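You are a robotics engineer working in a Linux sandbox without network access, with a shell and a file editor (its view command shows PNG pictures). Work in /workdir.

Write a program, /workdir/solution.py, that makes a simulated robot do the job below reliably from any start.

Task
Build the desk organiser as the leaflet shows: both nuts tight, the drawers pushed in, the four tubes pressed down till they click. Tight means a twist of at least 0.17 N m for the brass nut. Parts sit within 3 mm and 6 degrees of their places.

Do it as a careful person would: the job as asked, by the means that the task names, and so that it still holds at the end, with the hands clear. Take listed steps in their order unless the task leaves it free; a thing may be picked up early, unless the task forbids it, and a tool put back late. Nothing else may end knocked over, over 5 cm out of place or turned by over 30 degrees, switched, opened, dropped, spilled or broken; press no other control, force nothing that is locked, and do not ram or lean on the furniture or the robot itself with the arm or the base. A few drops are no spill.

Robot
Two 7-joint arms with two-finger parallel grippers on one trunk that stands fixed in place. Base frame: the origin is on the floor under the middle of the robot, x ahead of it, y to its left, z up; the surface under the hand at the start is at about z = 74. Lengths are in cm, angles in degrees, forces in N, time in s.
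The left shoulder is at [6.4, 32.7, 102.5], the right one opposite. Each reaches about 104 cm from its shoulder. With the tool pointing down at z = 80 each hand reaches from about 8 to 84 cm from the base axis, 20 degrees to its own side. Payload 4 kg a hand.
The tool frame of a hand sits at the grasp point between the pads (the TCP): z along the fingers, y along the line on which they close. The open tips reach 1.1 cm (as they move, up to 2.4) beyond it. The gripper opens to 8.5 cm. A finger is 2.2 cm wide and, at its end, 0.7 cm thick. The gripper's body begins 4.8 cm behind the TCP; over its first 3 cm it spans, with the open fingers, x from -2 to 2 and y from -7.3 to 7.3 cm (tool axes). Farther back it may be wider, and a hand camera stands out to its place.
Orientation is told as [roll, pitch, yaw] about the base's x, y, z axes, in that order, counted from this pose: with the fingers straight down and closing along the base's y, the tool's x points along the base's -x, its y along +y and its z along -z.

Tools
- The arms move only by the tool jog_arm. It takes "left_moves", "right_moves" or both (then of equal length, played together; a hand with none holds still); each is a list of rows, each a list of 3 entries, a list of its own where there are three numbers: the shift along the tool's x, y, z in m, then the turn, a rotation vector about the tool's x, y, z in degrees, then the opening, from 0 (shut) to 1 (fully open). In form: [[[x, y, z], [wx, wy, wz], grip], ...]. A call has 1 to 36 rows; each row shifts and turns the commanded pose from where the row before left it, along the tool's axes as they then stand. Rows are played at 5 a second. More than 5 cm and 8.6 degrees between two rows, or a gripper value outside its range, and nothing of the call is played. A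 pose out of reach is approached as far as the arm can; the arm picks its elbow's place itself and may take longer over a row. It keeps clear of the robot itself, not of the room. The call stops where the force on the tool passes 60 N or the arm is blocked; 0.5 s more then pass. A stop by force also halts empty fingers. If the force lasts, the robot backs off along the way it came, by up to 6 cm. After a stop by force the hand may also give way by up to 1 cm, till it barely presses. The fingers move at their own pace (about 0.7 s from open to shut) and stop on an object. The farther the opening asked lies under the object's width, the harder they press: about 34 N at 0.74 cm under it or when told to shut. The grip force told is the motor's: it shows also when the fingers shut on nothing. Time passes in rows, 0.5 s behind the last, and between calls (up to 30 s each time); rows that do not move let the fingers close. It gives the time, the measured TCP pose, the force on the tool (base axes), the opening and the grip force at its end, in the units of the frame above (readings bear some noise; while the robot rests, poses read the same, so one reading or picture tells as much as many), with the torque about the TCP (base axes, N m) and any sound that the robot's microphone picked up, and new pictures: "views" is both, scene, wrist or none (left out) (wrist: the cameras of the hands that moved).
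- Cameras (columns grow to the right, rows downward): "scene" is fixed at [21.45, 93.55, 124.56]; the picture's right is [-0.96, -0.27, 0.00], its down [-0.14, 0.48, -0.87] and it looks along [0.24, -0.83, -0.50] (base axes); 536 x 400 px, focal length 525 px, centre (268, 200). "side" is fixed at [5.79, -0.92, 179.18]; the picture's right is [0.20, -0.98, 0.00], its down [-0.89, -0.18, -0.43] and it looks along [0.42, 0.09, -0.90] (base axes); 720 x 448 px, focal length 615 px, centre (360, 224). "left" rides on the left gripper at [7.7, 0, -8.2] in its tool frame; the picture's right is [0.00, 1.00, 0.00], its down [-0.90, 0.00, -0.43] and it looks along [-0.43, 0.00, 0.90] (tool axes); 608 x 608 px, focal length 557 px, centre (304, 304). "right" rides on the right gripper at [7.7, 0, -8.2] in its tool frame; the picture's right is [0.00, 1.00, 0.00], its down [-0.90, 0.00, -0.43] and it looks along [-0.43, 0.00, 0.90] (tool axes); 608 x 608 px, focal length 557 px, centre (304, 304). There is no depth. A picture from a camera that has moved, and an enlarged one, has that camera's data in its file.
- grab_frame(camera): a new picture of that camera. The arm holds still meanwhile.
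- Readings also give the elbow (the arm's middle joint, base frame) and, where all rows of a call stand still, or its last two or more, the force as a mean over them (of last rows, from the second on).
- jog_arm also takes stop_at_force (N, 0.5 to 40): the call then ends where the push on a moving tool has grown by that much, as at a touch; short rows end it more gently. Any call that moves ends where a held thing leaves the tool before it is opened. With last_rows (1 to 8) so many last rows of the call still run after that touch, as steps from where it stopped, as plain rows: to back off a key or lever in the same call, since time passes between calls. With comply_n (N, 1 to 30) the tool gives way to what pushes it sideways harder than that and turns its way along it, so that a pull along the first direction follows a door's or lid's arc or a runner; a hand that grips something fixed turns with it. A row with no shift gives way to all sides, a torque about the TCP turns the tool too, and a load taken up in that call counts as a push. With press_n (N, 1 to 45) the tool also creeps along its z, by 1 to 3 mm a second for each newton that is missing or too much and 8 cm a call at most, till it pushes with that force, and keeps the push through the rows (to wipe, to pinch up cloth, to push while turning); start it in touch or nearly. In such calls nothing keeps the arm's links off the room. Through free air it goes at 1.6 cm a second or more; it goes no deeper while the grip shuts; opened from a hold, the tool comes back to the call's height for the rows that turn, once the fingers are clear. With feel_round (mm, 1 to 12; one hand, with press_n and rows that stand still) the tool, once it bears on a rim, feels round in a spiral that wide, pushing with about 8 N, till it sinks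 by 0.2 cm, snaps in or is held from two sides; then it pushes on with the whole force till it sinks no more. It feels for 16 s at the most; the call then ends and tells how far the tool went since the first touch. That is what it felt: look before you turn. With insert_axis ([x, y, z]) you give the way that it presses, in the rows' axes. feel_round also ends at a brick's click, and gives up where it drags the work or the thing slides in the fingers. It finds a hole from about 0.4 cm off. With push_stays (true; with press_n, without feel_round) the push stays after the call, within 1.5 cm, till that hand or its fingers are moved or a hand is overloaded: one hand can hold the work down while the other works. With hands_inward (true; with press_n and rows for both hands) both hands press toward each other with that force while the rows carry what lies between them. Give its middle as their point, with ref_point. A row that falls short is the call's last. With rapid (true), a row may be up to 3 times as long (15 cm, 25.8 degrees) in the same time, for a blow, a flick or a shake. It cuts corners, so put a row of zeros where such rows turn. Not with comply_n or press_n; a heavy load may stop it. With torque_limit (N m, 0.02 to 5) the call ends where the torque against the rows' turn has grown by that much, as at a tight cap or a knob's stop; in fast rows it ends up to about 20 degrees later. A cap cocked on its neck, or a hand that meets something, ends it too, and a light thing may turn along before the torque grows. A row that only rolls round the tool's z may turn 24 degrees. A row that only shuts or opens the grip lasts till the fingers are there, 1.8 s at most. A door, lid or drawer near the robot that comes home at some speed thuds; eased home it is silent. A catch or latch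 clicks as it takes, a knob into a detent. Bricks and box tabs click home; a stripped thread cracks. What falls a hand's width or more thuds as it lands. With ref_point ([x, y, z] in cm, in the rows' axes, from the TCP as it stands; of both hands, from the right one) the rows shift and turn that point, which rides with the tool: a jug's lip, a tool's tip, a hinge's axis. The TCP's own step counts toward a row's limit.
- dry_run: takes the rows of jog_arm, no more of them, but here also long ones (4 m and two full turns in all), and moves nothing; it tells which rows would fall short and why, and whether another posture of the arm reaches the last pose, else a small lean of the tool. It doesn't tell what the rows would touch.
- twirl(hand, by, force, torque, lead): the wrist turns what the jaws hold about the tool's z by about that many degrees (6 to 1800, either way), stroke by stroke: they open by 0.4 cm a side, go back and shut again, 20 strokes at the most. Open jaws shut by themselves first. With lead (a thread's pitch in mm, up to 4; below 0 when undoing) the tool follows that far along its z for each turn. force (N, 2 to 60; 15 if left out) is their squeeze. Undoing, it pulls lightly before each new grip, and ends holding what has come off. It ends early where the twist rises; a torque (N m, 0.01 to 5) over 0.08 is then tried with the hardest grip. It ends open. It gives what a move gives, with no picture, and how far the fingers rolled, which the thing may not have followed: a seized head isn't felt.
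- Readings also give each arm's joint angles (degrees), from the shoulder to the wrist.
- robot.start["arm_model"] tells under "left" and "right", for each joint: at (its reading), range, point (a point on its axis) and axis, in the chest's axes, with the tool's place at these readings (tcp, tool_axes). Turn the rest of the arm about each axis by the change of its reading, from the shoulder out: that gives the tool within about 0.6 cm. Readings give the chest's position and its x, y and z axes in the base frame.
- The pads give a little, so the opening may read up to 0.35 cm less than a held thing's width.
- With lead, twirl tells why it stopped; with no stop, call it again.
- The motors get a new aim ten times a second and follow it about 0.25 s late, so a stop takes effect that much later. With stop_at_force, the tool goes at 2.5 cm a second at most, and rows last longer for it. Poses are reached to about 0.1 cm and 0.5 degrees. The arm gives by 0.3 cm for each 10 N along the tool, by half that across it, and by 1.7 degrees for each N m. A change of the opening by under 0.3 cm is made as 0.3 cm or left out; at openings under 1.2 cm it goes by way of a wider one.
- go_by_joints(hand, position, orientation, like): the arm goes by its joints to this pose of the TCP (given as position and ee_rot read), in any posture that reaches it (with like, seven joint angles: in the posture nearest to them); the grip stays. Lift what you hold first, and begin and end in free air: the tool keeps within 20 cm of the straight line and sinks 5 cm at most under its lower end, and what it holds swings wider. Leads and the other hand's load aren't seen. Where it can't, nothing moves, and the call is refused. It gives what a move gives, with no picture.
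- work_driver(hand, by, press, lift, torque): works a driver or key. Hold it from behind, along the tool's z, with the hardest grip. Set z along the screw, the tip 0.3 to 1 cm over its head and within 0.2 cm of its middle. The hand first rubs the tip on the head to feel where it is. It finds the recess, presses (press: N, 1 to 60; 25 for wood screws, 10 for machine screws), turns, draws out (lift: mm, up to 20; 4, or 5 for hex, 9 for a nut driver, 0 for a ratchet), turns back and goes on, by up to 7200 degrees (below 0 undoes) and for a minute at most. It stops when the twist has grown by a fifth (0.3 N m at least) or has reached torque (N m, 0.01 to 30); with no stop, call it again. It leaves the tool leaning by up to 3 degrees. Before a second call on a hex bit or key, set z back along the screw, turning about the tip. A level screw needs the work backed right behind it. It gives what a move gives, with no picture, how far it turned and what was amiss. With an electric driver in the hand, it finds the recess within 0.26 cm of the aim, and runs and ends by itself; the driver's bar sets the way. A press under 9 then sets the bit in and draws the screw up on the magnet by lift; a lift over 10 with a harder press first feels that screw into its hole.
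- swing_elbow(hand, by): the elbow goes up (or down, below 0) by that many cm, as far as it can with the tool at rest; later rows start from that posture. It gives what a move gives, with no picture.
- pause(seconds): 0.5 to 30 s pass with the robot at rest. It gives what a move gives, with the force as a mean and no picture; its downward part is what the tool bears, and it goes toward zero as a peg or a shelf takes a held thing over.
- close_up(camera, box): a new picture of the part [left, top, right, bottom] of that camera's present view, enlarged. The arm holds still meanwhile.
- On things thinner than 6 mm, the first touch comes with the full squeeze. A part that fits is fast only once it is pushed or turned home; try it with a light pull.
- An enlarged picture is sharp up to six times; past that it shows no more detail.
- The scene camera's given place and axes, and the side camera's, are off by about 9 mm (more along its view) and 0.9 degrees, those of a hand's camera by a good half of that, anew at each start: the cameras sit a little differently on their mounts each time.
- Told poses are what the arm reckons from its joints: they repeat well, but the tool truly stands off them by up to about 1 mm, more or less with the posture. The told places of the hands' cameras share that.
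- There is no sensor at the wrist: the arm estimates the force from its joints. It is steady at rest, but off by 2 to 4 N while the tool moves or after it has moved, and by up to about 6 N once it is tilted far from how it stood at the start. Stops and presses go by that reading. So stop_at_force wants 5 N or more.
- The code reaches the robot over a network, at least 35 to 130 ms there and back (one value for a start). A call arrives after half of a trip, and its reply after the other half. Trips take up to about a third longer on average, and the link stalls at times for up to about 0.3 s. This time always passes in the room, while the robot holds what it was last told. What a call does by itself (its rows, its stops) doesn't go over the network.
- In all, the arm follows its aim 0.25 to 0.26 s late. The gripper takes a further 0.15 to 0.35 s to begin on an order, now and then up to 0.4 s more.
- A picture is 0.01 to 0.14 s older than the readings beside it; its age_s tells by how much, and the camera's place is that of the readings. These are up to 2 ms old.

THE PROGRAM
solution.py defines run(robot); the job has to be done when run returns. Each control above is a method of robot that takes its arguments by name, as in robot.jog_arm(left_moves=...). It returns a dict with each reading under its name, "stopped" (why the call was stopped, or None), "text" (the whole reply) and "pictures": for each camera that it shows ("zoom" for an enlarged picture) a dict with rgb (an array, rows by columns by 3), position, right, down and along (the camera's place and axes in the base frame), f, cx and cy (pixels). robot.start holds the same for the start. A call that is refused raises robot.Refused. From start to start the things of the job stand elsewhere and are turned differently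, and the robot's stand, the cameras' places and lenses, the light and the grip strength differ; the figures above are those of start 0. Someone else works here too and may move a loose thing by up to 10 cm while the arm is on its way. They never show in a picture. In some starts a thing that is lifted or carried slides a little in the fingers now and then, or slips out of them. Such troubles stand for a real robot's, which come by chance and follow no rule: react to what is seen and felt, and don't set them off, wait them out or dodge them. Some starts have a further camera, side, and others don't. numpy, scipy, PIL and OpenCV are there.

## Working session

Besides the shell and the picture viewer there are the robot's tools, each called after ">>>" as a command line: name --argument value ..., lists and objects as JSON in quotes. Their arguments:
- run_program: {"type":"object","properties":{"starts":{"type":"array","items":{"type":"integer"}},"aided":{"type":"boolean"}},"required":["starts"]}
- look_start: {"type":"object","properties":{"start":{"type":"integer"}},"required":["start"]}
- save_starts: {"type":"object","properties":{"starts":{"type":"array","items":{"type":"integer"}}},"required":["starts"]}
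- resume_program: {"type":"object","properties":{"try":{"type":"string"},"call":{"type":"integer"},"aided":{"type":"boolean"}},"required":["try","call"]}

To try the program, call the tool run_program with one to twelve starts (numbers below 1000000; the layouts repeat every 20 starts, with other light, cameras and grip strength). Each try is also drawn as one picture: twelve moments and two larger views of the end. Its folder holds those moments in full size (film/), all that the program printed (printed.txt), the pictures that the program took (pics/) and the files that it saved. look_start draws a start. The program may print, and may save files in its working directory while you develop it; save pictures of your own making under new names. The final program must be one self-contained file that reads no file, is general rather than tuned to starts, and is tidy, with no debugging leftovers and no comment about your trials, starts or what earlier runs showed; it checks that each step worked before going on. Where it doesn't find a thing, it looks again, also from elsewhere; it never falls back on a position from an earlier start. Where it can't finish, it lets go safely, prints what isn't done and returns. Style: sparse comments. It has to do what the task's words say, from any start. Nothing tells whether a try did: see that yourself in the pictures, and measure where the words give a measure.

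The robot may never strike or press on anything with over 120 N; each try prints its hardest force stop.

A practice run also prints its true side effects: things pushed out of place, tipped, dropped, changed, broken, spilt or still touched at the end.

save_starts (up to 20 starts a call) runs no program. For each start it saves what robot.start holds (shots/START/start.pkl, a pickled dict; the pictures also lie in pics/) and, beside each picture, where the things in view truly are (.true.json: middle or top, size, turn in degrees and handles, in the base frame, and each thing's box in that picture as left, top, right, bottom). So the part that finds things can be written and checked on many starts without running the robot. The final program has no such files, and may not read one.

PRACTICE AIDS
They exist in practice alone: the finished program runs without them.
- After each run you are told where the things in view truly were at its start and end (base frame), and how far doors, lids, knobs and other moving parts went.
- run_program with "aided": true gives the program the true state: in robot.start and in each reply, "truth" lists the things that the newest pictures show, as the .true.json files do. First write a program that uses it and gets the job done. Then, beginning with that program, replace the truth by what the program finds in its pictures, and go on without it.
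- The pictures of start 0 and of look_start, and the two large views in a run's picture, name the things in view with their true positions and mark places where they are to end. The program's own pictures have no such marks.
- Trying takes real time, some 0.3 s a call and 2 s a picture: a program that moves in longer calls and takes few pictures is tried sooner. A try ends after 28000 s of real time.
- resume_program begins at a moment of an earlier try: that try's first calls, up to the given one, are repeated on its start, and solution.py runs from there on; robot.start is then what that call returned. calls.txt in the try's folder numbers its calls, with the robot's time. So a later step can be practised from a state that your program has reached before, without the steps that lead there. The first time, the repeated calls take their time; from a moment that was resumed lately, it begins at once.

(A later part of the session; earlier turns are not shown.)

```bash
cd /workdir && cat src/d_parts.py src/e_vision.py
```

```text
ALONG_X = np.array([Y, Z, X]).T
ALONG_Y = np.array([X, Z, -Y]).T


def oblong(x0, x1, y0, y1):
    return np.array([[x0, y0], [x1, y0], [x1, y1], [x0, y1]], float)


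def circle(radius, x=0.0, y=0.0, n=32):
    a = np.arange(n) * 2 * np.pi / n
    return np.c_[x + radius * np.cos(a), y + radius * np.sin(a)]


def rounded(x0, x1, y0, y1, r):
    arcs = circle(r, n=24)[np.arange(25) % 24]
    centres = [(x1 - r, y1 - r), (x0 + r, y1 - r), (x0 + r, y0 + r), (x1 - r, y0 + r)]
    return np.vstack([arcs[6 * i:6 * i + 7] + c for i, c in enumerate(centres)])


def mirrored(half):
    return np.array(half + [(-x, y) for x, y in half[::-1]], float)


def walk(outline, spacing):
    """Points along a closed outline, with the direction and the number of the side at each."""
    sides = np.roll(outline, -1, 0) - outline
    lengths = np.linalg.norm(sides, axis=1)
    n = max(int(lengths.sum() / spacing), 12)
    s = (np.arange(n) + 0.5) * lengths.sum() / n
    i = np.searchsorted(np.cumsum(lengths), s)
    return outline[i] + unit(sides[i]) * (s - np.cumsum(lengths)[i] + lengths[i])[:, None], unit(sides[i]), i


def lifted(points, z):
    return np.c_[points, np.full(len(points), z)]


class Prism:
    """A convex outline drawn out from low to high along the third of the axes."""

    def __init__(self, outline, low, high, paint="wood", axes=np.eye(3), sharp=True):
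        self.outline = cv2.convexHull(np.float32(outline))[:, 0].astype(float)
        self.low, self.high, self.paint, self.axes, self.sharp = low, high, paint, axes, sharp
        sides = unit(np.roll(self.outline, -1, 0) - self.outline)
        self.flanks = lifted(np.c_[sides[:, 1], -sides[:, 0]], 0)
        self.normals = np.vstack([self.flanks, Z, -Z]) @ axes.T
        self.offsets = np.r_[(self.flanks[:, :2] * self.outline).sum(1), high, -low]
        self.corners = np.vstack([lifted(self.outline, low), lifted(self.outline, high)]) @ axes.T

    def distance(self, points):
        return (points @ self.normals.T - self.offsets).max(1)

    def hides(self, eye, points, margin):
        rate = (points - eye) @ self.normals.T
        room = self.offsets + margin - self.normals @ eye
        t = room / np.where(abs(rate) < 1e-9, 1e-9, rate)
        enter, leave = np.where(rate < 0, t, 0).max(1), np.where(rate >= 0, t, 1).min(1)
        return enter < leave

    def edges(self, spacing):
        """Rows of point, direction, the normals of both faces, and kind (1: an outline, 2: a hole's rim, 3: a crease)."""
        points, along, i = walk(self.outline, spacing)
        rows = [np.c_[lifted(points, z), lifted(along, 0), self.flanks[i], np.tile(n, (len(i), 1)), 0 * i]
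                for z, n in ((self.low, -Z), (self.high, Z))]
        count = max(1, int((self.high - self.low) / spacing))
        for corner, a, b in zip(self.outline, self.flanks, np.roll(self.flanks, 1, 0)):
            rows.append([np.r_[corner, z, Z, a, b, a @ b > 0.88]
                         for z in self.low + (np.arange(count) + 0.5) / count * (self.high - self.low)])
        rows = np.vstack(rows)
        return np.c_[(rows[:, :12].reshape(-1, 3) @ self.axes.T).reshape(-1, 12), rows[:, 12]]

    def skin(self, spacing):
        """Rows of point and normal on the faces."""
        def ticks(a, b):
            n = max(1, round((b - a) / spacing))
            return a + (np.arange(n) + 0.5) / n * (b - a)

        points, _, i = walk(self.outline, spacing)
        rows = [np.c_[lifted(points, z), self.flanks[i]] for z in ticks(self.low, self.high)]
        grid = np.array(list(itertools.product(*map(ticks, self.outline.min(0), self.outline.max(0)))))
        grid = grid[(grid @ self.flanks[:, :2].T - self.offsets[:-2]).max(1) < -0.05]
        rows += [np.c_[lifted(grid, z), np.tile(n, (len(grid), 1))] for z, n in ((self.low, -Z), (self.high, Z))]
        return (np.vstack(rows).reshape(-1, 3) @ self.axes.T).reshape(-1, 6)


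def box(x0, x1, y0, y1, z0, z1, paint="wood", sharp=True):
    return Prism(oblong(x0, x1, y0, y1), z0, z1, paint, sharp=sharp)


def plate(outline, paint="wood"):
    return Prism(outline, -0.3, 0.3, paint, ALONG_Y)


class Shape:
    """Prisms with holes (outline, height, facing), sampled for edges and colours."""

    def __init__(self, prisms, holes=(), spacing=0.25, grain=0.6, creases=False):
        self.prisms, self.members = prisms, [(self, Pose())]
        self.corners = np.vstack([p.corners for p in prisms])
        self.low, self.high = self.corners.min(0), self.corners.max(0)
        self.middle = (self.low + self.high) / 2
        self.radius = np.linalg.norm(self.corners - self.middle, axis=1).max()
        edges, skin, self.paints = [np.zeros((0, 13))], [], []
        for prism in prisms:
            others = [p for p in prisms if p is not prism]
            if prism.sharp:
                e = prism.edges(spacing)
                across = 0.03 * (e[:, 6:9] - e[:, 9:12]) * (1 - e[:, 12:])
                edges.append(e[(clearance(others, e[:, :3] + across) > -0.005)
                               & (clearance(others, e[:, :3] - across) > -0.005)])
                for flank, end in ((e[:, 6:9], e[:, 9:12]), (e[:, 9:12], e[:, 6:9])) if creases else ():
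                    inner = ((clearance(others, e[:, :3] + 0.03 * (flank + end)) < 0) & (e[:, 12] == 0)
                             & (clearance(others, e[:, :3] + 0.03 * (flank - end)) > 0))
                    edges.append(np.c_[e[:, :6], flank, -end, 0 * e[:, 12] + 3][inner])
            s = prism.skin(grain)
            s = s[clearance(others, s[:, :3] + 0.03 * s[:, 3:]) > 0]
            for outline, _, _ in holes:
                if prism.paint == "wood":
                    s = s[Prism(outline, -99, 99).distance(s[:, :3]) > 0.15]
            skin.append(s)
            self.paints += [prism.paint] * len(s)
        for outline, z, facing in holes:
            points, along, i = walk(outline, spacing / 1.5)
            inward = lifted(np.c_[-along[:, 1], along[:, 0]], 0)
            edges.append(np.c_[lifted(points, z), lifted(along, 0), inward, np.tile(facing * Z, (len(i), 1)), 0 * i + 2])
        self.edges, self.skin, self.paints = np.vstack(edges), np.vstack(skin), np.array(self.paints)
        self.hull = np.vstack([self.skin[:, :3], self.corners] + [p.edges(grain)[:, :3] for p in prisms if len(p.outline) < 9])

    def distance(self, points, horizon):
        near = points[((points > self.low - horizon) & (points < self.high + horizon)).all(1)]
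        return float(clearance(self.prisms, near).min(initial=horizon))


class Assembly:
    """Several (shape, pose) that move as one; only those shown are sampled, but all hide what is behind them."""

    def __init__(self, shown, others):
        def placed(rows, pose, n):
            turned = (rows[:, 3:n].reshape(-1, 3) @ pose.R.T).reshape(len(rows), -1)
            return np.c_[pose @ rows[:, :3], turned, rows[:, n:]]

        self.edges = np.vstack([placed(s.edges, pose, 12) for s, pose in shown])
        self.skin = np.vstack([placed(s.skin, pose, 6) for s, pose in shown])
        self.paints = np.concatenate([s.paints for s, _ in shown])
        self.members, self.middle, self.radius = shown + others, shown[0][0].middle, shown[0][0].radius


def room_between(a, pose_a, b, pose_b, horizon=1.5):
    """About how far apart two shapes are, up to the horizon."""
    d = pose_a.inv @ pose_b
    if norm(d @ b.middle - np.clip(d @ b.middle, a.low, a.high)) > b.radius + horizon:
        return horizon
    return min(a.distance(d @ b.hull, horizon), b.distance(d.inv @ a.hull, horizon))


def clearance(prisms, points):
    return np.min([p.distance(points) for p in prisms], axis=0) if prisms else np.full(len(points), 99.0)


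def slot(x, y, length):
    return oblong(x - length / 2 - 0.02, x + length / 2 + 0.02, y - 0.32, y + 0.32)


def tab(x, length, root, way):
    shank, tip = sorted((root, root + 0.66 * way)), sorted((root + 0.66 * way, root + 0.8 * way))
    return [box(x - length / 2, x + length / 2, -0.3, 0.3, *shank),
            box(x - length / 2 + 0.14, x + length / 2 - 0.14, -0.16, 0.16, *tip)]


def tube(length, paint):
    return Shape([Prism(circle(1.5), 0, length, paint), Prism(circle(1.0), -0.66, 0, paint),
                  Prism(circle(0.86), -0.8, -0.66, paint)], [(circle(1.32), length, 1)])


# Frames: x to the back, y to the left, z up from the face that the part rests on when built in.
BOARD_TOP, FLOOR_TOP, WALL_HEIGHT, DECK_THICKNESS, ROD_TOP = 1.3, 1.3, 4.2, 0.9, 7.3
DECK_TOP = FLOOR_TOP + WALL_HEIGHT + DECK_THICKNESS
WALL_SLOTS = [slot(x, y, 2.0) for x in (-2.8, 2.8) for y in (-10, 0, 10)]
KNOB = vec(-5.79, 0, 2.18)
RODS = [(2.0, 11.9), (2.0, -11.9)]
TUBE_HOLES = {"green": (-2.7, 3.0), "yellow": (-2.7, 7.7), "blue": (2.7, 3.0), "pink": (2.7, 7.7)}
TUBE_LENGTHS = {"green": 6.0, "yellow": 6.0, "blue": 9.0, "pink": 9.0}
SHAPES = {
    "floor": Shape([Prism(rounded(-7.2, 5.5, -13.5, 13.5, 0.6), 0.15, FLOOR_TOP),
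                    box(4.05, 4.85, 0.8, 9.2, FLOOR_TOP, 2.5), box(4.05, 4.85, -9.2, -0.8, FLOOR_TOP, 2.5)]
                   + [Prism(circle(0.25, *rod, n=8), FLOOR_TOP, ROD_TOP, "steel", sharp=False) for rod in RODS],
                   [(s, FLOOR_TOP, 1) for s in WALL_SLOTS], spacing=0.4, grain=1.2),
    "deck": Shape([Prism(rounded(-5.5, 5.5, -13.5, 13.5, 0.6), 0, DECK_THICKNESS),
                   plate(mirrored([(1.58, 0.9), (2.95, 5.9), (2.95, 6.15), (2.42, 7.45), (2.15, 7.78), (1.75, 7.9)]))],
                  [(s, DECK_THICKNESS, 1) for s in WALL_SLOTS + [slot(0, -2.8, 2.4), slot(0, -5.6, 2.4), slot(0, -8.2, 5.0)]
                   + [circle(1.025, *h) for h in TUBE_HOLES.values()] + [circle(0.32, *r) for r in RODS]],
                  spacing=0.4, grain=1.2),
    "wall": Shape([box(-5, 5, -0.3, 0.3, 0, WALL_HEIGHT)]
                  + [p for x in (-2.8, 2.8) for p in tab(x, 2.0, 0, -1) + tab(x, 2.0, WALL_HEIGHT, 1)], spacing=0.2),
    "cheek": Shape([plate(mirrored([(2.2, 0), (2.0, 2.68)]))] + tab(0, 2.4, 0, -1)
                   + [plate(vec((2.0, 2.68), (1.7, 4.4), (0.9, 4.4), (0.45, 3.6), (0.45, 2.68)) * (s, 1)) for s in (1, -1)],
                   spacing=0.12, grain=0.45),
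    "divider": Shape([plate(mirrored([(4.8, 0), (4.8, 5.5), (4.73, 6.02), (4.45, 6.6), (3.98, 7.08), (3.4, 7.4), (2.8, 7.5)]),
                            "teal")] + tab(0, 5.0, 0, -1), spacing=0.2),
    "reel": Shape([Prism(circle(2.4, n=48), -0.95, 0.95, "tape", ALONG_Y), Prism(circle(1.44), -0.96, 0.96, "red", ALONG_Y),
                   Prism(circle(0.4, n=16), -1.95, 1.95, "red", ALONG_Y)], spacing=0.2, grain=0.45),
    "nut": Shape([Prism(circle(1.24), 0.5, 1.31, "brass"), Prism(circle(1.16), 1.31, 1.4, "brass"),
                  Prism(circle(0.9), 0.38, 0.5, "brass", sharp=False), Prism(circle(0.63, n=24), 0, 0.38, "brass")],
                 [(circle(0.27), 1.4, 1), (circle(0.37), 0, -1)], spacing=0.15, grain=0.35),
    "drawer": Shape([box(-4.47, 4.47, -4.53, 4.53, 0.03, 0.42), box(-4.47, -4.08, -4.53, 4.53, 0.42, 3.9),
                     box(4.08, 4.47, -4.53, 4.53, 0.42, 3.9), box(-4.08, 4.08, -4.53, -4.14, 0.42, 3.9),
                     box(-4.08, 4.08, 4.14, 4.53, 0.42, 3.9), box(-4.51, -4.47, -4.53, 4.53, 0.03, 3.9, "teal"),
                     Prism(circle(0.69, 0, KNOB[2], 24), KNOB[0], -4.51, "brass", ALONG_X)], grain=0.7, creases=True),
    "board": Shape([box(-15, 15, -11.65, 11.65, 0, BOARD_TOP, "board")], spacing=0.7, grain=1.8),
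    "leaflet": Shape([Prism(vec((0, 0), (16, 0), (16, 40), (10, 40)), -35, 20.5, axes=ALONG_Y, sharp=False)], grain=5),
    **{colour: tube(length, colour) for colour, length in TUBE_LENGTHS.items()},
}


def tip_reach(opening):
    return float(np.interp(opening, (0, 2, 4, 6, 8.5), (2.4, 2.36, 2.2, 1.85, 1.1)))


@functools.lru_cache(maxsize=None)
def _gripper(opening):
    h, tip = opening / 2, tip_reach(opening)
    knuckle = (6.4 + 0.6 * min(opening / 4, 1), -7.4 - opening / 8.5)
    prisms = [box(-2, 2, -2.4, 2.4, -7, -4.7, sharp=False), Prism(circle(4.3, n=12), -14.5, -7, sharp=False),
              Prism(circle(4.8, n=12), -36, -14.5, sharp=False), box(-5.8, -3, -2, 2, -14, -7.2, sharp=False),
              Prism(vec((3, -10.5), (6.2, -7.2), (9.8, -8.9), (8.3, -12.2), (3, -13.5)), -2.3, 2.3, axes=ALONG_Y, sharp=False)]
    for side in (1, -1):
        for half_width, outline in (
                (1.1, [(h, tip), (h + 0.7, tip), (h + 0.7, tip - 3.75), (h, tip - 3.75)]),
                (0.75, [(h + 0.7, tip - 0.6), (h + 1.15, tip - 0.6), (h + 1.35, tip - 1.2), (h + 1.35, tip - 3.75),
                        (h + 0.7, tip - 3.75)]),
                (1.45, [(h + 0.1, tip - 3.75), (h + 1.35, tip - 3.75), (h + 2.85, tip - 4.3), knuckle, (knuckle[0], -9.5),
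                        (2.4, -9.5), (min(h, 2.4), -6)]),
                (2.0, [(h + 0.1, tip - 4.2), (h + 1.4, tip - 4.2), (2.4, -9), (0.6, -9)])):
            prisms.append(Prism(np.array(outline) * (side, 1), -half_width, half_width, axes=ALONG_X, sharp=False))
    shape = Shape(prisms, grain=0.5)
    cells = np.where(shape.hull[:, 2:] > -3, 0.35, np.where(shape.hull[:, 2:] > -14, 1.0, 2.2))
    shape.hull = shape.hull[np.unique(np.c_[np.round(shape.hull / cells), cells], axis=0, return_index=True)[1]]
    return shape


def gripper(opening):
    return _gripper(round(float(opening) * 5) / 5)


# Each paint is a stretch in (log red/green, log green/blue) with the table as white, and a width.
PAINTS = {
    "table": ((-0.01, -0.02), (0.04, 0.07), 0.04), "wood": ((0.10, 0.18), (0.26, 0.48), 0.03),
    "board": ((0.21, 0.18), (0.33, 0.38), 0.025), "tape": ((0.25, 0.58), (0.34, 0.9), 0.05),
    "brass": ((0.14, 0.7), (0.38, 1.25), 0.13), "yellow": ((0.22, 0.85), (0.26, 1.9), 0.08),
    "red": ((0.65, 0.2), (1.2, 0.15), 0.15), "pink": ((0.42, -0.05), (0.72, -0.2), 0.1),
    "blue": ((0.0, -0.26), (-0.6, -0.75), 0.13), "teal": ((-0.2, 0.12), (-1.0, 0.0), 0.1),
    "green": ((-0.2, 0.45), (-0.7, 1.0), 0.16),
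}
TONES = np.float32([[0.35, 0.5, 0.15], [1.2, -1.2, 0], [0.35, 0.35, -0.7]])
DIRECTIONS = 8


def white_of(pictures):
    pixels = np.vstack([cv2.resize(np.float32(rgb), None, fx=0.25, fy=0.25, interpolation=cv2.INTER_AREA).reshape(-1, 3)
                        for rgb in pictures]) + 1
    grey = pixels[(pixels.max(1) < 1.3 * pixels.min(1)) & (pixels.max(1) < 252)]
    if len(grey) < 200:
        return vec(135, 132, 120)
    return np.median(grey[grey[:, 1] >= np.percentile(grey[:, 1], 60)], axis=0)


class View:
    """A picture from a hand camera, with the tool pose at which it was taken."""

    def __init__(self, picture, tcp, mount, opening, white=None):
        axes = Rotation.from_matrix(np.array([picture["right"], picture["down"], picture["along"]]).T).as_matrix()
        self.tool = Pose(tcp, axes @ CAMERA.R.T)
        self.camera = self.tool @ mount
        self.f, self.centre = picture["f"], vec(picture["cx"], picture["cy"]) - 0.5
        self.rgb, self.fingers = np.asarray(picture["rgb"]), gripper(opening)
        self.white = white_of([self.rgb]) if white is None else white
< truncated lines 279-309 >
...hite) + 0.06)
        return logs[..., :2] - logs[..., 1:]

    def paint(self, name):
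        """How well each pixel matches the paint, from 0 to 1."""
        if name not in self.paints:
            a, b, width = map(np.float32, PAINTS[name])
            d = self.chroma - a
            d -= np.clip(d @ (b - a) / ((b - a) @ (b - a)), 0, 1)[..., None] * (b - a)
            match = 1 / (1 + ((d * d).sum(2) / (1.7 * width) ** 2) ** 3)
            if name == "brass":
                glare = (self.smooth[..., 1] > 1.55 * self.white[1]) & (self.chroma[..., 1] > 0.08) & (self.chroma[..., 0] < 0.1)
                match = np.maximum(match, np.float32(0.8) * glare)
            self.paints[name] = np.where(self.blind, np.float32(0.5), match)
        return self.paints[name]

    def edge_gaps(self):
        """For each direction, the distance from each pixel to the next edge that runs across it."""
        tones = cv2.transform(np.log(self.smooth), TONES)
        dx, dy = (cv2.Sobel(tones, -1, *d, scale=0.125) for d in ((1, 0), (0, 1)))
        xx, yy, xy = (dx * dx).sum(2), (dy * dy).sum(2), (dx * dy).sum(2)
        way = 0.5 * np.arctan2(2 * xy, xx - yy)
        size = np.sqrt(np.hypot(2 * xy, xx - yy))
        low = max(0.018, 2.5 * float(np.median(size)))
        edges = cv2.Canny(*(np.int16(1000 * size * f(way)) for f in (np.cos, np.sin)), 1000 * low, 1800 * low, L2gradient=True)
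        edges = (edges > 0) & ~self.blind
        return np.array([cv2.distanceTransform(np.uint8(~(edges & (abs(wrap(way / np.pi * DIRECTIONS - k, DIRECTIONS)) < 0.95))),
                                               cv2.DIST_L2, 3) for k in range(DIRECTIONS)])

    def cells(self, pixels):
        column, row = np.moveaxis(np.clip(pixels + 0.5, 0, self.size - 1).astype(int), -1, 0)
        return row, column

    def unhidden(self, points, blockers):
        """Which points are in the picture and not behind the fingers or the (shape, pose, margin) blockers."""
        seen = self.inside(self.project(points))
        for shape, pose, margin in [(self.fingers, self.tool, 0.06), *blockers]:
            eye, local = pose.inv @ self.camera.p, pose.inv @ points
            if not seen.any():
                break
            if np.linalg.norm(np.cross(unit(local[seen] - eye), shape.middle - eye), axis=1).min() > shape.radius + 0.3:
                continue
            for prism in shape.prisms:
                if prism.distance(eye[None])[0] > 1.5:
                    seen[seen] = ~prism.hides(eye, local[seen], margin)
        return seen

    def visible_edges(self, shape, pose, blockers):
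        e = shape.edges
        e = e[facing(e, unit(pose.inv @ self.camera.p - e[:, :3]))]
        return e[self.unhidden(pose @ e[:, :3], [*itself(shape, pose), *blockers])]

    def colour_match(self, shape, pose, blockers):
        """The paint of each visible point of the shape's faces, and how well the picture matches it."""
        s = shape.skin
        keep = ((unit(pose.inv @ self.camera.p - s[:, :3]) * s[:, 3:]).sum(1) > 0.25) & (shape.paints != "steel")
        keep[keep] = self.unhidden(pose @ s[keep, :3], [*itself(shape, pose), *blockers])
        return shape.paints[keep], self.match(shape.paints[keep], pose @ s[keep, :3])

    def match(self, paints, points):
        row, column = self.cells(self.project(points))
        match = np.zeros(row.shape)
        for name in np.unique(paints):
            match[..., paints == name] = self.paint(name)[row[..., paints == name], column[..., paints == name]]
        return match

    def across(self, edges, pose):
        """Pixels of the edge points and the picture's directions across them (for a hole's rim: inward)."""
        points = pose @ edges[:, :3]
        pixels = self.project(points)
        along = unit(self.project(points + 0.01 * edges[:, 3:6] @ pose.R.T) - pixels)
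        normals = np.c_[-along[:, 1], along[:, 0]]
        flip = ((self.project(points + 0.01 * edges[:, 6:9] @ pose.R.T) - pixels) * normals).sum(1) < 0
        return pixels, np.where(flip[:, None], -normals, normals)

    def find_edges(self, edges, pose, reach):
        """Looks across each edge point for the picture's edge: its pixel, the direction across it, and a weight."""
        pixels, normals = self.across(edges, pose)
        ticks = np.arange(-np.ceil(reach) - 2.5, np.ceil(reach) + 2.6, 0.5)
        along = np.c_[normals[:, 1], -normals[:, 0]]
        profile = 0
        for side in (-1.5, 0, 1.5):
            at = np.float32(pixels[:, None] + normals[:, None] * ticks[:, None] + side * along[:, None])
            profile += cv2.remap(self.smooth, at[..., 0], at[..., 1], cv2.INTER_CUBIC, borderMode=cv2.BORDER_REPLICATE) / 3
        rise, level, ticks = profile[:, 2:] - profile[:, :-2], profile[:, 1:-1], ticks[1:-1]
        slope = (rise / level) @ TONES.T
        strength = np.linalg.norm(slope, axis=2) * np.where((edges[:, 12:] == 2) & (slope[..., 0] > 0), 0.4, 1)
        here = strength[:, 3:-3]
        merit = np.where((here >= strength[:, 2:-4]) & (here > strength[:, 4:-2]) & (here > 0.012),
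                         np.sqrt(np.minimum(here, 0.15)) * np.exp(-(ticks[3:-3] / reach) ** 2), 0)
        row, best = np.arange(len(edges)), merit.argmax(1) + 3
        weights = (merit.max(1) > 0) * np.clip(strength[row, best] / 0.05, 0, 1)
        # Relative contrast peaks on an edge's dark side; the plain contrast gives its true place.
        near = rise[row[:, None], best[:, None] + np.arange(-3, 4)] / level[row, best][:, None]
        plain = ((near @ TONES.T) * slope[row, best][:, None]).sum(2)
        peak = plain[:, 1:-1].argmax(1) + 1
        a, b, c = (plain[row, peak + k] for k in (-1, 0, 1))
        shift = ticks[best + peak - 3] + np.clip(0.25 * (a - c) / np.minimum(a - 2 * b + c, -1e-9), -0.3, 0.3)
        return pixels + normals * shift[:, None], normals, weights


def itself(shape, pose):
    return [(member, pose @ place, -0.025) for member, place in shape.members]


def facing(edges, to_eye):
    a, b, kind = (to_eye * edges[:, 6:9]).sum(-1), (to_eye * edges[:, 9:12]).sum(-1), edges[:, 12]
    return (np.choose(kind.astype(int), (np.maximum(a, b) > 0, a * b < 0, b > 0.2, np.minimum(a, b) > 0))
            & (abs((to_eye * edges[:, 3:6]).sum(-1)) < 0.97))


def spread(shifts, turns, frame=np.eye(3)):
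    """Information matrix of a pose with these standard deviations along the frame's axes (cm, degrees)."""
    both = np.kron(np.eye(2), frame)
    return both @ np.diag(1 / np.r_[shifts, turns] ** 2) @ both.T


class Fit:
    """Pulls a shape's edges onto those in the pictures; the prior is an information matrix about centre."""

    def __init__(self, shape, pose, views, prior, blockers=(), reach=0.4, centre=None):
        self.shape, self.views, self.blockers = shape, views, blockers
        centre = centre or pose
        for k, share in enumerate((1, 1, 0.6, 0.4, 0.25, 0.15, 0.1, 0.1)):
            if k in (0, 2, 5):
                seen = [(view, view.visible_edges(shape, pose, blockers)) for view in views]
                seen = [(view, edges) for view, edges in seen if len(edges) > 3]
            found = []
            for view, edges in seen:
                pixels = max(2.0, share * reach * view.scale(pose @ shape.middle))
                found.append((view, edges[:, :3], pixels, *view.find_edges(edges, pose, pixels)))
            for _ in range(3):
                information, pull, support = prior.copy(), prior @ pose.offset(centre), [np.zeros(1)]
                for view, local, pixels, targets, normals, weights in found:
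                    q = view.camera.inv @ (pose @ local)
                    miss = ((targets - view.project(pose @ local)) * normals).sum(1)
                    grad = view.f / q[:, 2:] * np.c_[normals, -(normals * q[:, :2]).sum(1) / q[:, 2]] @ view.camera.R.T @ pose.R
                    J = np.c_[grad, np.radians(np.cross(local, grad))]
                    w = weights / (1 + (miss / (0.3 * pixels)) ** 2) ** 2 / max(1.0, 0.3 * pixels) ** 2 / max(1.0, len(miss) / 40)
                    information += J.T @ (J * w[:, None])
                    pull += J.T @ (w * miss)
                    support.append(np.minimum(weights * 2, 1) * (abs(miss) < max(1.2, 0.035 * view.scale(pose @ shape.middle))))
                pose = pose.nudged(np.linalg.solve(information, pull))
        support = np.concatenate(support)
        self.pose, self.information, self.support, self.count = pose, information, float(support.mean()), len(support)

    def colour(self):
        paints, match = map(np.concatenate, zip(*(v.colour_match(self.shape, self.pose, self.blockers) for v in self.views)))
        _, kind, counts = np.unique(paints, return_inverse=True, return_counts=True)
        weight = counts[kind] ** -0.5
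        return float((match @ weight + 0.25) / (weight.sum() + 0.5))

    @property
    def quality(self):
        return self.support * min(1.0, self.colour / 0.9) * self.count / (self.count + 4)


def some(rows, n):
    return np.random.default_rng(0).permutation(len(rows))[:n]


def colour_merit(view, shape, rows, R, p):
    """For many poses (R, p) at once: how well the faces' colours match."""
    skin, paints = shape.skin[rows], shape.paints[rows]
    eye = np.einsum("nji,nj->ni", R, view.camera.p - p)
    weight = np.clip(unit(eye) @ skin[:, 3:].T, 0, 0.5) + 1e-4
    match = view.match(paints, skin[:, :3] @ R.transpose(0, 2, 1) + p[:, None])
    return (match * weight).sum(1) / weight.sum(1)


def edge_merit(view, shape, rows, R, p, slack):
    """For many poses at once: the share of the edges that have a picture's edge within the slack."""
    edges = shape.edges[rows]
    eye = np.einsum("nji,nj->ni", R, view.camera.p - p)
    n, m = np.nonzero(facing(edges, unit(eye[:, None] - edges[:, :3])))
    points = np.einsum("kij,kj->ki", R[n], edges[m, :3]) + p[n]
    pixels = view.project(points)
    along = view.project(points + 0.01 * np.einsum("kij,kj->ki", R[n], edges[m, 3:6])) - pixels
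    way = np.round(np.arctan2(along[:, 0], -along[:, 1]) / np.pi * DIRECTIONS).astype(int) % DIRECTIONS
    row, column = view.cells(pixels)
    reach = np.maximum(slack * view.f / np.linalg.norm(eye, axis=1), 1.5)[n]
    match = np.where(view.blind[row, column], 0.35, 1 / (1 + (view.edge_gaps[way, row, column] / reach) ** 2))
    return np.bincount(n, match, len(p)) / (np.bincount(n, minlength=len(p)) + 1)


def search(view, shape, rest, yaws, spots, step, most=4, loose=False):
    """The best-looking poses of a shape that rests as told, over the spots (its middle, on the support) and yaws."""
    rest = rest.shifted(-(rest @ shape.middle) * (1, 1, 0))
    spots = spots[view.inside(view.project(spots + rest @ shape.middle), 0)]
    skin = np.flatnonzero(((rest @ shape.skin[:, :3])[:, 2] > 0.05) & (shape.skin[:, 3:] @ rest.R[2] > -0.5)
                          & (shape.paints != "steel"))
    edges = np.flatnonzero((rest @ shape.edges[:, :3])[:, 2] > -0.05)
    skin, edges = skin[some(skin, 90)], edges[some(edges, 260)]
    present = np.max([view.paint(name) * ~view.blind for name in np.unique(shape.paints[skin])], axis=0)
    size = 2 * int(min(0.4 * shape.radius, 2.0) * view.scale(view.on_level(view.centre, 76)[0])) + 1
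    spots = spots[cv2.blur(present, (size, size))[view.cells(view.project(spots + rest @ shape.middle))] > 0.12]
    if not len(spots):
        return []

    def poses(states):
        R = Rotation.from_euler("xyz", states[:, 3:], degrees=True).as_matrix()
        return R @ rest.R, states[:, :3] + R @ rest.p

    def best(states, n, faces, rims=0, slack=0.0):
        merit = []
        for part in np.array_split(states, len(states) // 3000 + 1):
            R, p = poses(part)
            merit.append(np.minimum(colour_merit(view, shape, skin[:faces], R, p), 0.9)
                         * (edge_merit(view, shape, edges[:rims], R, p, slack) if rims else 1))
        merit = np.concatenate(merit)
        order = np.argsort(-merit)[:n]
        order = order[merit[order] > 0.55 * merit.max()]
        return states[order], merit[order]

    states = np.array([np.c_[spots, np.zeros((len(spots), 2)), np.full(len(spots), yaw)] for yaw in yaws]).reshape(-1, 6)
    states, _ = best(states, 30000, 20)
    states, _ = best(states, 2500, 20, 50, step)
    states, _ = best(states, 600, 60, 260, 0.7 * step)
    seeds = []
    for state in states:
        if len(seeds) < 3 * most and all(norm(state[:2] - s[:2]) > 2 * step or abs(wrap(state[5] - s[5])) > 30 for s in seeds):
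            seeds.append(state)
    rng = np.random.default_rng(0)
    swing = np.degrees(1 / shape.radius)
    scatter = step * vec(1, 1, loose, loose * swing, loose * swing, swing * (len(yaws) > 1))
    found = []
    for state in seeds:
        for share in (0.7, 0.5, 0.35, 0.2) * (1 + loose):
            (state,), (merit,) = best(np.vstack([state, state + share * scatter * rng.normal(size=(40, 6))]),
                                      1, 60, 260, share * step)
        R, p = poses(state[None])
        found.append((merit, Pose(p[0], R[0])))
    return sorted(found, key=lambda f: -f[0])[:2 * most]


def best_of(view, shape, pose, R, p, steps, blockers, slack, most=4):
    """Those of the poses (R, p) near a pose whose edges match best, and whose steps from it differ by more than one."""
    rows = np.flatnonzero(view.unhidden(pose @ shape.edges[:, :3], [*itself(shape, pose), *blockers]))
    merit = edge_merit(view, shape, rows[some(rows, 200)], R, p, slack)
    best = []
    for i in np.argsort(-merit)[:300]:
        if len(best) < most and all(norm(steps[i] - steps[k]) > 1 for k in best):
            best.append(i)
    return [Pose(p[i], R[i]) for i in best]


def slides(view, shape, pose, point, tool, blockers):
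    """The best-looking poses of a held shape that has slid down between the pads, or turned there about the point."""
    steps = np.array([s for s in itertools.product(np.arange(-0.9, 1, 0.15), np.arange(0, 1.9, 0.15), np.arange(-24, 25, 3))
                      if abs(s[0]) < 0.2 + 0.6 * s[1]])
    R = Rotation.from_rotvec(np.outer(steps[:, 2], tool.R[:, 1]), degrees=True).as_matrix() @ pose.R
    p = pose @ point + steps[:, :2] @ tool.R[:, ::2].T - R @ point
    return best_of(view, shape, pose, R, p, steps / (0.35, 0.35, 7), blockers, 0.1)


def shoves(view, shape, pose, blockers):
    """The best-looking poses of a shape that has been pushed a little way over the table."""
    point = view.on_level(view.centre, pose.p[2] + 4)[0]
    steps = np.array(list(itertools.product(np.arange(-1.4, 1.5, 0.2), np.arange(-1.4, 1.5, 0.2), np.arange(-7.5, 8, 1.5))))
    R = Rotation.from_rotvec(np.outer(steps[:, 2], Z), degrees=True).as_matrix()
    p = point + lifted(steps[:, :2], 0) + R @ (pose.p - point)
    return best_of(view, shape, pose, R @ pose.R, p, steps / (0.5, 0.5, 3.5), blockers, 0.12)
```

```bash
cd /workdir && cat src/f_world.py src/g_grasps.py
```

```text
def resting(kind, axis=X, degrees=0.0):
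    R = turn(axis, degrees)
    return Pose((0, 0, -(SHAPES[kind].corners @ R[2]).min()), R)


# How things may rest: the pose on their support, the period of the yaw, the search step, and whether in a slot.
RESTS = {
    "floor": [(Pose(), 360, 1.0, False)],
    "deck": [(Pose(), 360, 1.0, False)],
    "reel": [(Pose(1.6 * Z), 180, 0.45, True), (resting("reel"), 180, 0.45, False),
             (resting("reel", X, 63.5), 360, 0.45, False), (resting("reel", X, 90), 0, 0.45, False)],
    "nut": [(Pose(), 0, 0.3, False), (resting("nut", X, 180), 0, 0.3, False), (resting("nut", Y, 90), 360, 0.3, False)],
    "drawer": [(Pose(), 360, 0.7, False)] + [(resting("drawer", *r), 360, 0.7, False)
                                             for r in ((X, 90), (X, -90), (Y, 90), (X, 180))],
    **{kind: [(Pose(), 180, 0.35, True), (resting(kind, X, 90), period, 0.5, False)]
       for kind, period in (("wall", 180), ("cheek", 360), ("divider", 360))},
    **{kind: [(Pose(), 0, 0.45, True), (resting(kind, Y, 90), 360, 0.5, False), (resting(kind, X, 180), 0, 0.45, False)]
       for kind in TUBE_LENGTHS},
}
PLATFORMS = {"board": BOARD_TOP, "floor": FLOOR_TOP, "deck": DECK_THICKNESS}
ROUND = {"nut": Z, "reel": Y, **{kind: Z for kind in TUBE_LENGTHS}}
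SEEN, CERTAIN = 0.5, 0.78
PAD_LINES = [((-1.07, 0.01, -0.6), (-1.07, 0.01, -2.2)), ((-0.5, 0, -0.04), (0.55, 0, -0.04)), ((1.02, 0.2, -0.24), (1.02, 0.55, -0.24))]


class Thing:
    def __init__(self, kind, pose):
        self.kind, self.shape, self.pose = kind, SHAPES[kind], pose
        self.seat = None

    @property
    def middle(self):
        return self.pose @ self.shape.middle


def grid(low, high, step):
    return np.stack(np.meshgrid(*(np.arange(a, b + 1e-6, step) for a, b in zip(low, high))), -1).reshape(-1, 2)


def overlap(a, pose_a, b, pose_b):
    if norm(pose_a @ a.middle - pose_b @ b.middle) > a.radius + b.radius:
        return False
    inner = (pose_b.inv @ pose_a) @ (a.skin[:, :3] - 0.15 * a.skin[:, 3:])
    return (clearance(b.prisms, inner) < 0.1).mean() > 0.3


class World:
    """What is known of the things on the table; a thing in a hand is not among them."""

    def __init__(self):
        self.table, self.things = 74.0, []

    def all(self, kind):
        return [t for t in self.things if t.kind == kind]

    def add(self, kind, pose):
        self.things.append(Thing(kind, pose))
        return self.things[-1]

    def blockers(self, skip=()):
        return [(t.shape, t.pose, -0.03 if t.kind in PLATFORMS else 0.05)
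                for t in self.things if t not in skip and t.kind != "leaflet"]

    def level(self, spots, skip=()):
        """The height of what a thing would rest on at these spots."""
        z = np.full(len(spots), self.table)
        for t in self.things:
            if t.kind in PLATFORMS and t not in skip:
                local = (t.pose.inv @ lifted(spots, t.pose.p[2]))[:, :2]
                on = ((local > t.shape.low[:2]) & (local < t.shape.high[:2])).all(1)
                z[on] = np.maximum(z[on], t.pose.p[2] + PLATFORMS[t.kind])
        return z

    def room(self, shape, pose, skip=()):
        """The least gap to the other things; flat supports count as a little farther, as their height is well known."""
        gaps = [(pose @ shape.corners)[:, 2].min() - self.table + 0.08]
        gaps += [room_between(shape, pose, t.shape, t.pose) + 0.08 * (t.kind in PLATFORMS) for t in self.things if t not in skip]
        return min(gaps)

    def taken(self, kind, pose, skip):
        """Whether a known thing already fills this place."""
        return any(overlap(SHAPES[kind], pose, t.shape, t.pose)
                   for t in self.things if t not in skip and t.kind not in PLATFORMS and t.kind != "leaflet")

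    def fit(self, kind, pose, views, skip=(), extra=(), reach=0.4, slack=1.0):
        spin = 0.3 if kind in ROUND and pose.tilt < 10 else 4
        prior = spread((0.6, 0.6, 0.15 * slack), (slack, slack, spin), pose.R.T)
        if kind in ROUND:
            prior[3:, 3:] += 10 * np.outer(ROUND[kind], ROUND[kind])
        return Fit(SHAPES[kind], pose, views, prior, self.blockers(skip) + list(extra), reach)

    def settled(self, kind, pose, skip=()):
        """The nearest pose in which the thing rests squarely on what is under it."""
        shape = SHAPES[kind]
        if kind in ROUND:
            axis = pose.R @ ROUND[kind]
            up = np.sign(axis[2]) * axis if abs(axis[2]) > 0.7 else unit(Z - axis[2] * axis)
        else:
            up = max(np.vstack([pose.R.T, -pose.R.T]), key=lambda a: a[2])
        R = aligning(up, Z) @ pose.R
        p = pose @ shape.middle - R @ shape.middle
        heights = [-(shape.corners @ R[2]).min()] + [r.p[2] for r, *_, slotted in RESTS[kind] if slotted]
        level = self.level((pose @ shape.middle)[None, :2], skip)[0]
        return Pose((*p[:2], min(level + np.array(heights), key=lambda z: abs(z - p[2]))), R)

    def refit(self, kind, pose, views, skip=(), extra=()):
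        """Fits a loose thing anew; it counts as resting squarely unless the pictures tell against that."""
        free = self.fit(kind, pose, views, skip, extra, slack=3)
        square = self.fit(kind, self.settled(kind, free.pose, skip), views, skip, extra, 0.25, 0.15)
        return square if square.support > free.support - 0.08 else free

    def organiser(self):
        """The floor with what is built in, and the other things as blockers."""
        built = [t for t in self.things if t.seat]
        plates = [t for t in built if t.kind in ("floor", "wall", "deck", "cheek", "divider")]
        shape = Assembly([(t.shape, t.seat) for t in plates], [(t.shape, t.seat) for t in built if t not in plates])
        return shape, self.blockers(built)

    def fit_organiser(self, pose, views, extra=(), reach=0.4, slack=1.0):
        shape, blockers = self.organiser()
        prior = spread((0.6, 0.6, 0.06 * slack), (0.15 * slack, 0.15 * slack, 2), pose.R.T)
        return Fit(shape, pose, views, prior, blockers + list(extra), reach, flat(*pose.p[:2], self.table, pose.yaw))

    def find(self, kind, views, low, high, skip=(), yaws=None, count=1, loose=False):
        """Up to count fits of a kind of thing whose middle lies between low and high, best first."""
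        shape, fits = SHAPES[kind], []
        for rest, period, step, slotted in RESTS[kind]:
            spots = grid(low, high, step)
            spots = lifted(spots, self.table if kind in PLATFORMS else self.level(spots, skip))
            for t in self.things:
                if t not in skip and t.kind not in PLATFORMS and t.kind != "leaflet":
                    spots = spots[clearance(t.shape.prisms, t.pose.inv @ (spots + 0.3 * Z)) > 0.1]
            pitch = np.degrees(1.2 * step / shape.radius)
            turns = np.arange(0, period or 1, pitch)
            if slotted:
                spots = spots[spots[:, 2] > self.table + 0.5]
                turns = [t.pose.yaw for t in self.things if t.kind in ("board", "floor")] if period else turns
            elif yaws is not None:
                turns = np.arange(yaws[0], yaws[1], pitch)
            poses = [f for view in views for f in search(view, shape, rest, turns, spots, step, count + 2, loose)]
            tried = []
            for _, pose in sorted(poses, key=lambda f: -f[0]):
                if len(tried) < 4 * count + 4 and not self.taken(kind, pose, skip) and not any(
                        norm(pose.p - p.p) < step and (not period or abs(wrap(pose.gap(p)[1], period)) < 12) for p in tried):
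                    tried.append(pose)
                    fits.append(self.fit(kind, pose, views, skip, reach=0.8 * step, slack=1 + 4 * loose))
            kept = []
            for fit in sorted(fits, key=lambda f: -f.quality):
                if fit.quality > SEEN and not any(room_between(shape, fit.pose, shape, k.pose) < -0.15
                                                  or overlap(shape, fit.pose, shape, k.pose) for k in kept):
                    kept.append(fit)
            if len(kept) >= count and kept[count - 1].quality > CERTAIN:
                break
        return kept[:count]

    def find_board(self, views, low, high):
        """The tray that the parts come on, from the patch of its colour."""
        shape, step = SHAPES["board"], 0.25
        spots = lifted(grid(low, high, step), self.table + BOARD_TOP)
        patch = np.zeros(len(spots), bool)
        for view in views:
            pixels = view.project(spots)
            patch |= view.inside(pixels) & (view.paint("board")[view.cells(pixels)] > 0.7)
        patch = np.float32(patch).reshape(-1, int((spots[:, 1] == spots[0, 1]).sum()))
        window, best = lifted(grid((-20, -20), (20, 20), step), 0), []
        for yaw in range(-30, 31, 2):
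            inside = np.clip((shape.high - abs(window @ turn(Z, yaw)))[:, :2].min(1) + 0.5, 0, 1)
            cover = cv2.filter2D(patch, -1, np.float32(inside / inside.sum()).reshape(161, 161), borderType=cv2.BORDER_CONSTANT)
            best.append((cover.max(), flat(*spots[cover.argmax(), :2], self.table, yaw)))
        cover, pose = max(best, key=lambda b: b[0])
        if cover < 0.35:
            return None
        pose = Fit(shape, pose, views, spread((1, 1, 0.01), (0.01, 0.01, 2)), self.blockers(), 1.0).pose
        return flat(*pose.p[:2], self.table, pose.yaw)


def pad_outline(opening):
    """Edge rows along the silhouette of both fingertips, as the hand's camera sees them."""
    h, tip, rows = opening / 2, tip_reach(opening), []
    for side, (a, b) in itertools.product((1, -1), PAD_LINES):
        a, b = (vec(x, side * (h + y), tip + z) for x, y, z in (a, b))
        rows += [np.r_[a + t * (b - a), unit(b - a), X, Z, 0] for t in np.linspace(0, 1, 8)]
    return np.array(rows)


def calibrate(mount, views, things):
    """The camera's place on the hand, and the flat things' poses, from the fingertips and from views from several sides."""
    poses, pads = [t.pose for t in things], pad_outline(FULL_OPENING)
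    still, brightest = copy.copy(views[0]), np.max([v.smooth for v in views], axis=0)
    for reach in (0, 0, 30, 5, 3):
        sights, rough = [], not reach
        for view, (i, thing) in itertools.product(views, enumerate(things)):
            view.camera, pose = view.tool @ mount, poses[i]
            if rough:
                spots = lifted(grid((pose @ thing.shape.middle)[:2] - 2.5, (pose @ thing.shape.middle)[:2] + 2.5, 0.5), pose.p[2])
                pose = next((p for _, p in search(view, thing.shape, Pose(), pose.yaw + vec(-1.5, 0, 1.5), spots, 0.5, 1, True)), pose)
            fit = Fit(thing.shape, pose, [view], spread((1, 1, 1), (1, 1, 2)), reach=0.5 if rough else 0.25)
            if fit.quality > 0.7 and fit.count > 120:
                noise = np.linalg.inv(fit.information) + np.diag([0.05] * 3 + [0.1] * 3) ** 2
                sights.append((view.tool, view.camera.inv @ fit.pose, i, np.linalg.cholesky(np.linalg.inv(noise)).T))
        # The wide search must not see the edges within the dark fingers.
        still.camera, still.smooth = mount, np.maximum(brightest, np.float32(0.55 * still.white + 12) * (reach > 9))
        targets, normals, weights = still.find_edges(pads, Pose(), reach or 1)

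        def unpack(x):
            return CAMERA.nudged(x[:6]), [flat(a, b, x[6], yaw) for a, b, yaw in x[7:].reshape(-1, 3)]

        def misses(x):
            still.camera, at = unpack(x)
            return np.concatenate([x[:6] / np.repeat((0.9, 0.5), 3), (x[6:] - first[6:]) / 5,
                                   ((targets - still.project(pads[:, :3])) * normals).sum(1) * weights * bool(reach) / 2]
                                  + [w @ (tool @ still.camera @ seen).offset(at[i]) for tool, seen, i, w in sights])

        first = np.concatenate([CAMERA.offset(mount), poses[0].p[2:]] + [np.r_[p.p[:2], p.yaw] for p in poses])
        x = least_squares(misses, first, loss="soft_l1", f_scale=1.5).x
        mount, poses = unpack(x)
    for view in views:
        view.camera = view.tool @ mount
    fingers, others = np.split(abs(misses(x)[len(x):]), [len(pads)])
    good = (others.reshape(-1, 6).max(1) < 3) & (((fingers < 0.7) & (weights > 0.3)).mean() > 0.75)
    return mount, poses, len({id(s[0]) for s, ok in zip(sights, good) if ok})


class Grasp:
    """A way to hold a part: the tips end depth beyond the point, and the pads' middle lies aside of it."""

    def __init__(self, point, closing, approach, depth, width, spare, cost=0.0, fine=True, aside=0.0):
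        R = np.array([np.cross(closing, approach), closing, approach]).T
        self.point = np.array(point, float)
        self.tool = Pose(self.point + R @ vec(aside, 0, depth - tip_reach(width)), R)
        self.width, self.opening, self.cost, self.fine = width, min(width + spare, FULL_OPENING), cost, fine


def leaning(point, closing, approach, leans, depth, width, spare, cost=0.0, fine=True, aside=0.0):
    """Grasps that lean about the closing line, each with the camera on either side."""
    return [Grasp(point, way * closing, turn(closing, lean) @ approach, depth, width, spare, cost, fine, way * aside)
            for lean in leans for way in (1, -1)]


def by_edges(point, closing, width, aside=0.0):
    return [g for face in (Y, -Y) for g in leaning(point, closing, face, (0, 20, -20), 0.24, width, 1.4, 1, False, aside)]


@functools.lru_cache(maxsize=None)
def grasps(kind):
    few, many = (0, 15, -15, 30, -30), (0, 15, -15, 30, -30, 42, -42)
    if kind == "wall":
        found = (leaning((0, 0, 2.4), Y, -Z, many, 0.8, 0.6, 1.8) + leaning((3.2, 0, 2.4), Y, -Z, (20, 35, 50), 0.6, 0.6, 1.8, 2)
                 + by_edges((0, 0, 2.1), Z, 4.2) + by_edges((-2.8, 0, 2.1), Z, 5.8))
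    elif kind == "cheek":
        found = (leaning((0, 0, 2.2), Y, -Z, many, 0.7, 0.6, 1.0) + leaning((0, 0, 3.4), Y, -Z, few, 0.3, 0.6, 1.0, 3)
                 + leaning((1.0, 0, 3.0), Y, -Z, (20, 35, 50), 0.7, 0.6, 1.0, 1.5) + by_edges((0, 0, 1.3), X, 4.2))
    elif kind == "divider":
        found = (leaning((0, 0, 5.4), Y, -Z, many, 0.7, 0.6, 1.8) + leaning((2.8, 0, 5.4), Y, -Z, (20, 35, 50), 0.6, 0.6, 1.8, 2)
                 + by_edges((-3.2, 0, 3.75), Z, 7.5, 0.5))
    elif kind == "deck":
        found = leaning((0, 0, 5.6), Y, -Z, few, 0.7, 0.6, 2.4)
    elif kind == "drawer":
        found = [g for side in (1, -1) for g in leaning((-2.4, 4.33 * side, 2.5), Y, -Z, (0, -15), 0.7, 0.4, 1.6)
                 + leaning((-4.29, 2.3 * side, 2.5), X, -Z, (0,), 0.7, 0.44, 1.6, 0.5)]
    elif kind == "reel":
        found = (leaning((0, 0, 0), X, -Z, (0, 12, -12), 0.7, 4.8, 1.4) + leaning((0, 0, 1.6), Y, -Z, (0,), 0.25, 1.9, 1.2, 2)
                 + leaning((0, 0, 0), X, -Z, (30, 45, 60), 0.4, 4.8, 1.4, 1, False))
    elif kind == "nut":
        found = (leaning((0, 0, 0.9), Y, -Z, (0,), 0.4, 2.45, 1.3, 3) + leaning((0, 0, 0.9), Y, -Z, (0,), 0.68, 2.45, 1.3)
                 + leaning((0, 0, 0.9), Y, -Z, (15,), 0.3, 2.45, 1.3, 3, False)
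                 + leaning((0, 0, 0.9), Y, -Z, (42, 50), 0.2, 2.45, 1.3, 0, False, 0.25)
                 + leaning((0, 0, 0.9), Y, -Z, (120, 125), 0.15, 2.45, 1.3, 0, False, -0.76))
    else:
        length = TUBE_LENGTHS[kind]
        found = (leaning((0, 0, length - 1.8), Y, -Z, (0, 15, 28), 0.9, 2.95, 1.0)
                 + leaning((0, 0, 1.3), Y, -Z, (90, 105), 0.9, 2.95, 1.6, 0, False)
                 + leaning((0, 0, 1.3), Y, -Z, (90,), 0.35, 2.95, 0.8, 1, False)
                 + [g for z, cost in ((1.3, 1.5), (length / 2, 4), (length - 1.3, 4))
                    for g in leaning((0, 0, z), turn(Z, 7.5) @ Y, -Z, (90,), 0.28, 2.95, 0.7, cost, False)]
                 + leaning((0, 0, length / 2 - 0.4), Z, -X, (0,), 0.6, length + 0.8, 1.4, 4, False))
    return [g for g in found if room_between(gripper(g.opening), g.tool, SHAPES[kind], Pose()) > 0.1]


@functools.lru_cache(maxsize=None)
def likenesses(kind):
    """The turns that leave a part as it is."""
    half = Pose(R=turn(Z, 180))
    if kind in ROUND:
        spins = [Pose(R=turn(ROUND[kind], a)) for a in range(0, 360, 15)]
        return spins + [half @ s for s in spins] if kind == "reel" else spins
    if kind == "wall":
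        over = Pose(WALL_HEIGHT * Z, turn(Y, 180))
        return [Pose(), half, over, half @ over]
    return [Pose(), half] if kind in ("cheek", "divider") else [Pose()]


def squared_up(kind, pose):
    """The same pose of a round part, spun so that a level grasp is among its likenesses."""
    if kind not in ROUND:
        return pose
    axis, level = pose.R @ ROUND[kind], np.cross(Z, pose.R @ ROUND[kind])
    if norm(level) < 0.15:
        return pose
    mine = pose.R @ (X if kind == "reel" else Y)
    return Pose(pose.p, turn(axis, np.degrees(np.arctan2(np.cross(mine, level) @ axis, mine @ level))) @ pose.R)


class Stance:
    """A hand at a part that lies, or is to lie, at a pose."""

    def __init__(self, hand, grasp, pose, cost):
        self.hand, self.grasp, self.pose, self.cost = hand, grasp, pose, cost
        self.tool = pose @ grasp.tool
        self.hover = hand.eased(self.tool.along(-HOVER))


HOVER = 6.5


class Planner:
    """Finds stances that the arms reach and that keep the grippers off everything else."""

    def __init__(self, world, hands):
        self.world, self.hands = world, hands

    def stances(self, kind, poses, hand, grasp, skip, most=1):
        options = [p @ like for p in poses for like in likenesses(kind)]
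        options = sorted(((hand.strain(p @ grasp.tool), i) for i, p in enumerate(options)), key=lambda o: o[0]), options
        found = []
        for strain, i in options[0]:
            if strain == np.inf or (len(found) >= most and strain + grasp.cost > found[most - 1].cost):
                break
            stance = Stance(hand, grasp, options[1][i], strain + grasp.cost)
            if hand.strain(stance.hover) == np.inf:
                continue
            room = self.room(stance, skip)
            if room > 0.1:
                stance.cost += 3 * max(0.55 - room, 0) / 0.45
                found = sorted(found + [stance], key=lambda s: s.cost)
        return found[:most]

    def room(self, stance, skip):
        grasp, tool = stance.grasp, stance.tool
        room = self.world.room(gripper(grasp.opening), tool, skip)
        for shape, pose in ((gripper(grasp.width), tool), (gripper(grasp.opening), tool.along(-2)),
                            (gripper(grasp.opening), stance.hover), (gripper(grasp.opening), stance.hover.up(4))):
            if room > 0.1:
                room = min(room, self.world.room(shape, pose, skip))
        return room

    def picks(self, thing, pose=None):
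        pose = squared_up(thing.kind, pose or thing.pose)
        return [s for hand in self.hands for grasp in grasps(thing.kind)
                for s in self.stances(thing.kind, [pose], hand, grasp, [thing], 3)]

    def direct(self, thing, picks, goals, fine=True):
        """Pairs of stances in which one hand takes the thing to one of the goals, best first."""
        pairs, places = [], {}
        for pick in sorted(picks, key=lambda s: s.cost):
            key = pick.hand, pick.grasp
            if (pick.grasp.fine or not fine) and not (len(pairs) > 5 and pick.cost > pairs[5][0]):
                if key not in places:
                    places[key] = self.stances(thing.kind, goals, *key, [thing], 3)
                pairs += [(pick.cost + place.cost + pick.tool.gap(place.tool)[1] / 150, pick, place) for place in places[key]]
                pairs.sort(key=lambda p: p[0])
        return [p[1:] for p in pairs]

    def meetings(self, kind, pick, spot):
        """Stances of both hands in which the other hand takes the part over in a fine grasp, best first."""
        giver, taker = pick.hand, next(h for h in self.hands if h is not pick.hand)
        a, found = pick.grasp.tool, []
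        for grasp, like in itertools.product([g for g in grasps(kind) if g.fine], likenesses(kind)):
            b = like @ grasp.tool
            down, across = unit(a.R[:, 2] + b.R[:, 2]), unit(a.R[:, 2] - b.R[:, 2])
            if not 50 < angle(a.R[:, 2], b.R[:, 2]) < 125:
                continue
            for yaw, lean in itertools.product((0, 25, -25), (0, -20)):
                R = (turn(Z, yaw) @ turn(Y, lean) @ np.array([-Z, -giver.sign * Y, -giver.sign * X]).T
                     @ np.array([down, across, np.cross(down, across)]))
                pose = Pose(spot - R @ SHAPES[kind].middle, R)
                cost = giver.strain(pose @ a) + taker.strain(pose @ b) + grasp.cost + abs(yaw) / 100
                if cost < np.inf:
                    found.append((cost, Stance(giver, pick.grasp, pose, 0), Stance(taker, grasp, pose @ like, 0)))
        for _, give, take in sorted(found, key=lambda f: f[0]):
            if all(room_between(gripper(p), give.tool.along(-i), gripper(q), take.tool.along(-j)) > 0.35
                   for p, i, q, j in ((give.grasp.width, 0, take.grasp.opening, 0), (give.grasp.opening, 0, take.grasp.width, 0),
                                      (give.grasp.width, 0, take.grasp.opening, 3), (give.grasp.opening, 3, take.grasp.width, 0))):
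                yield give, take
```

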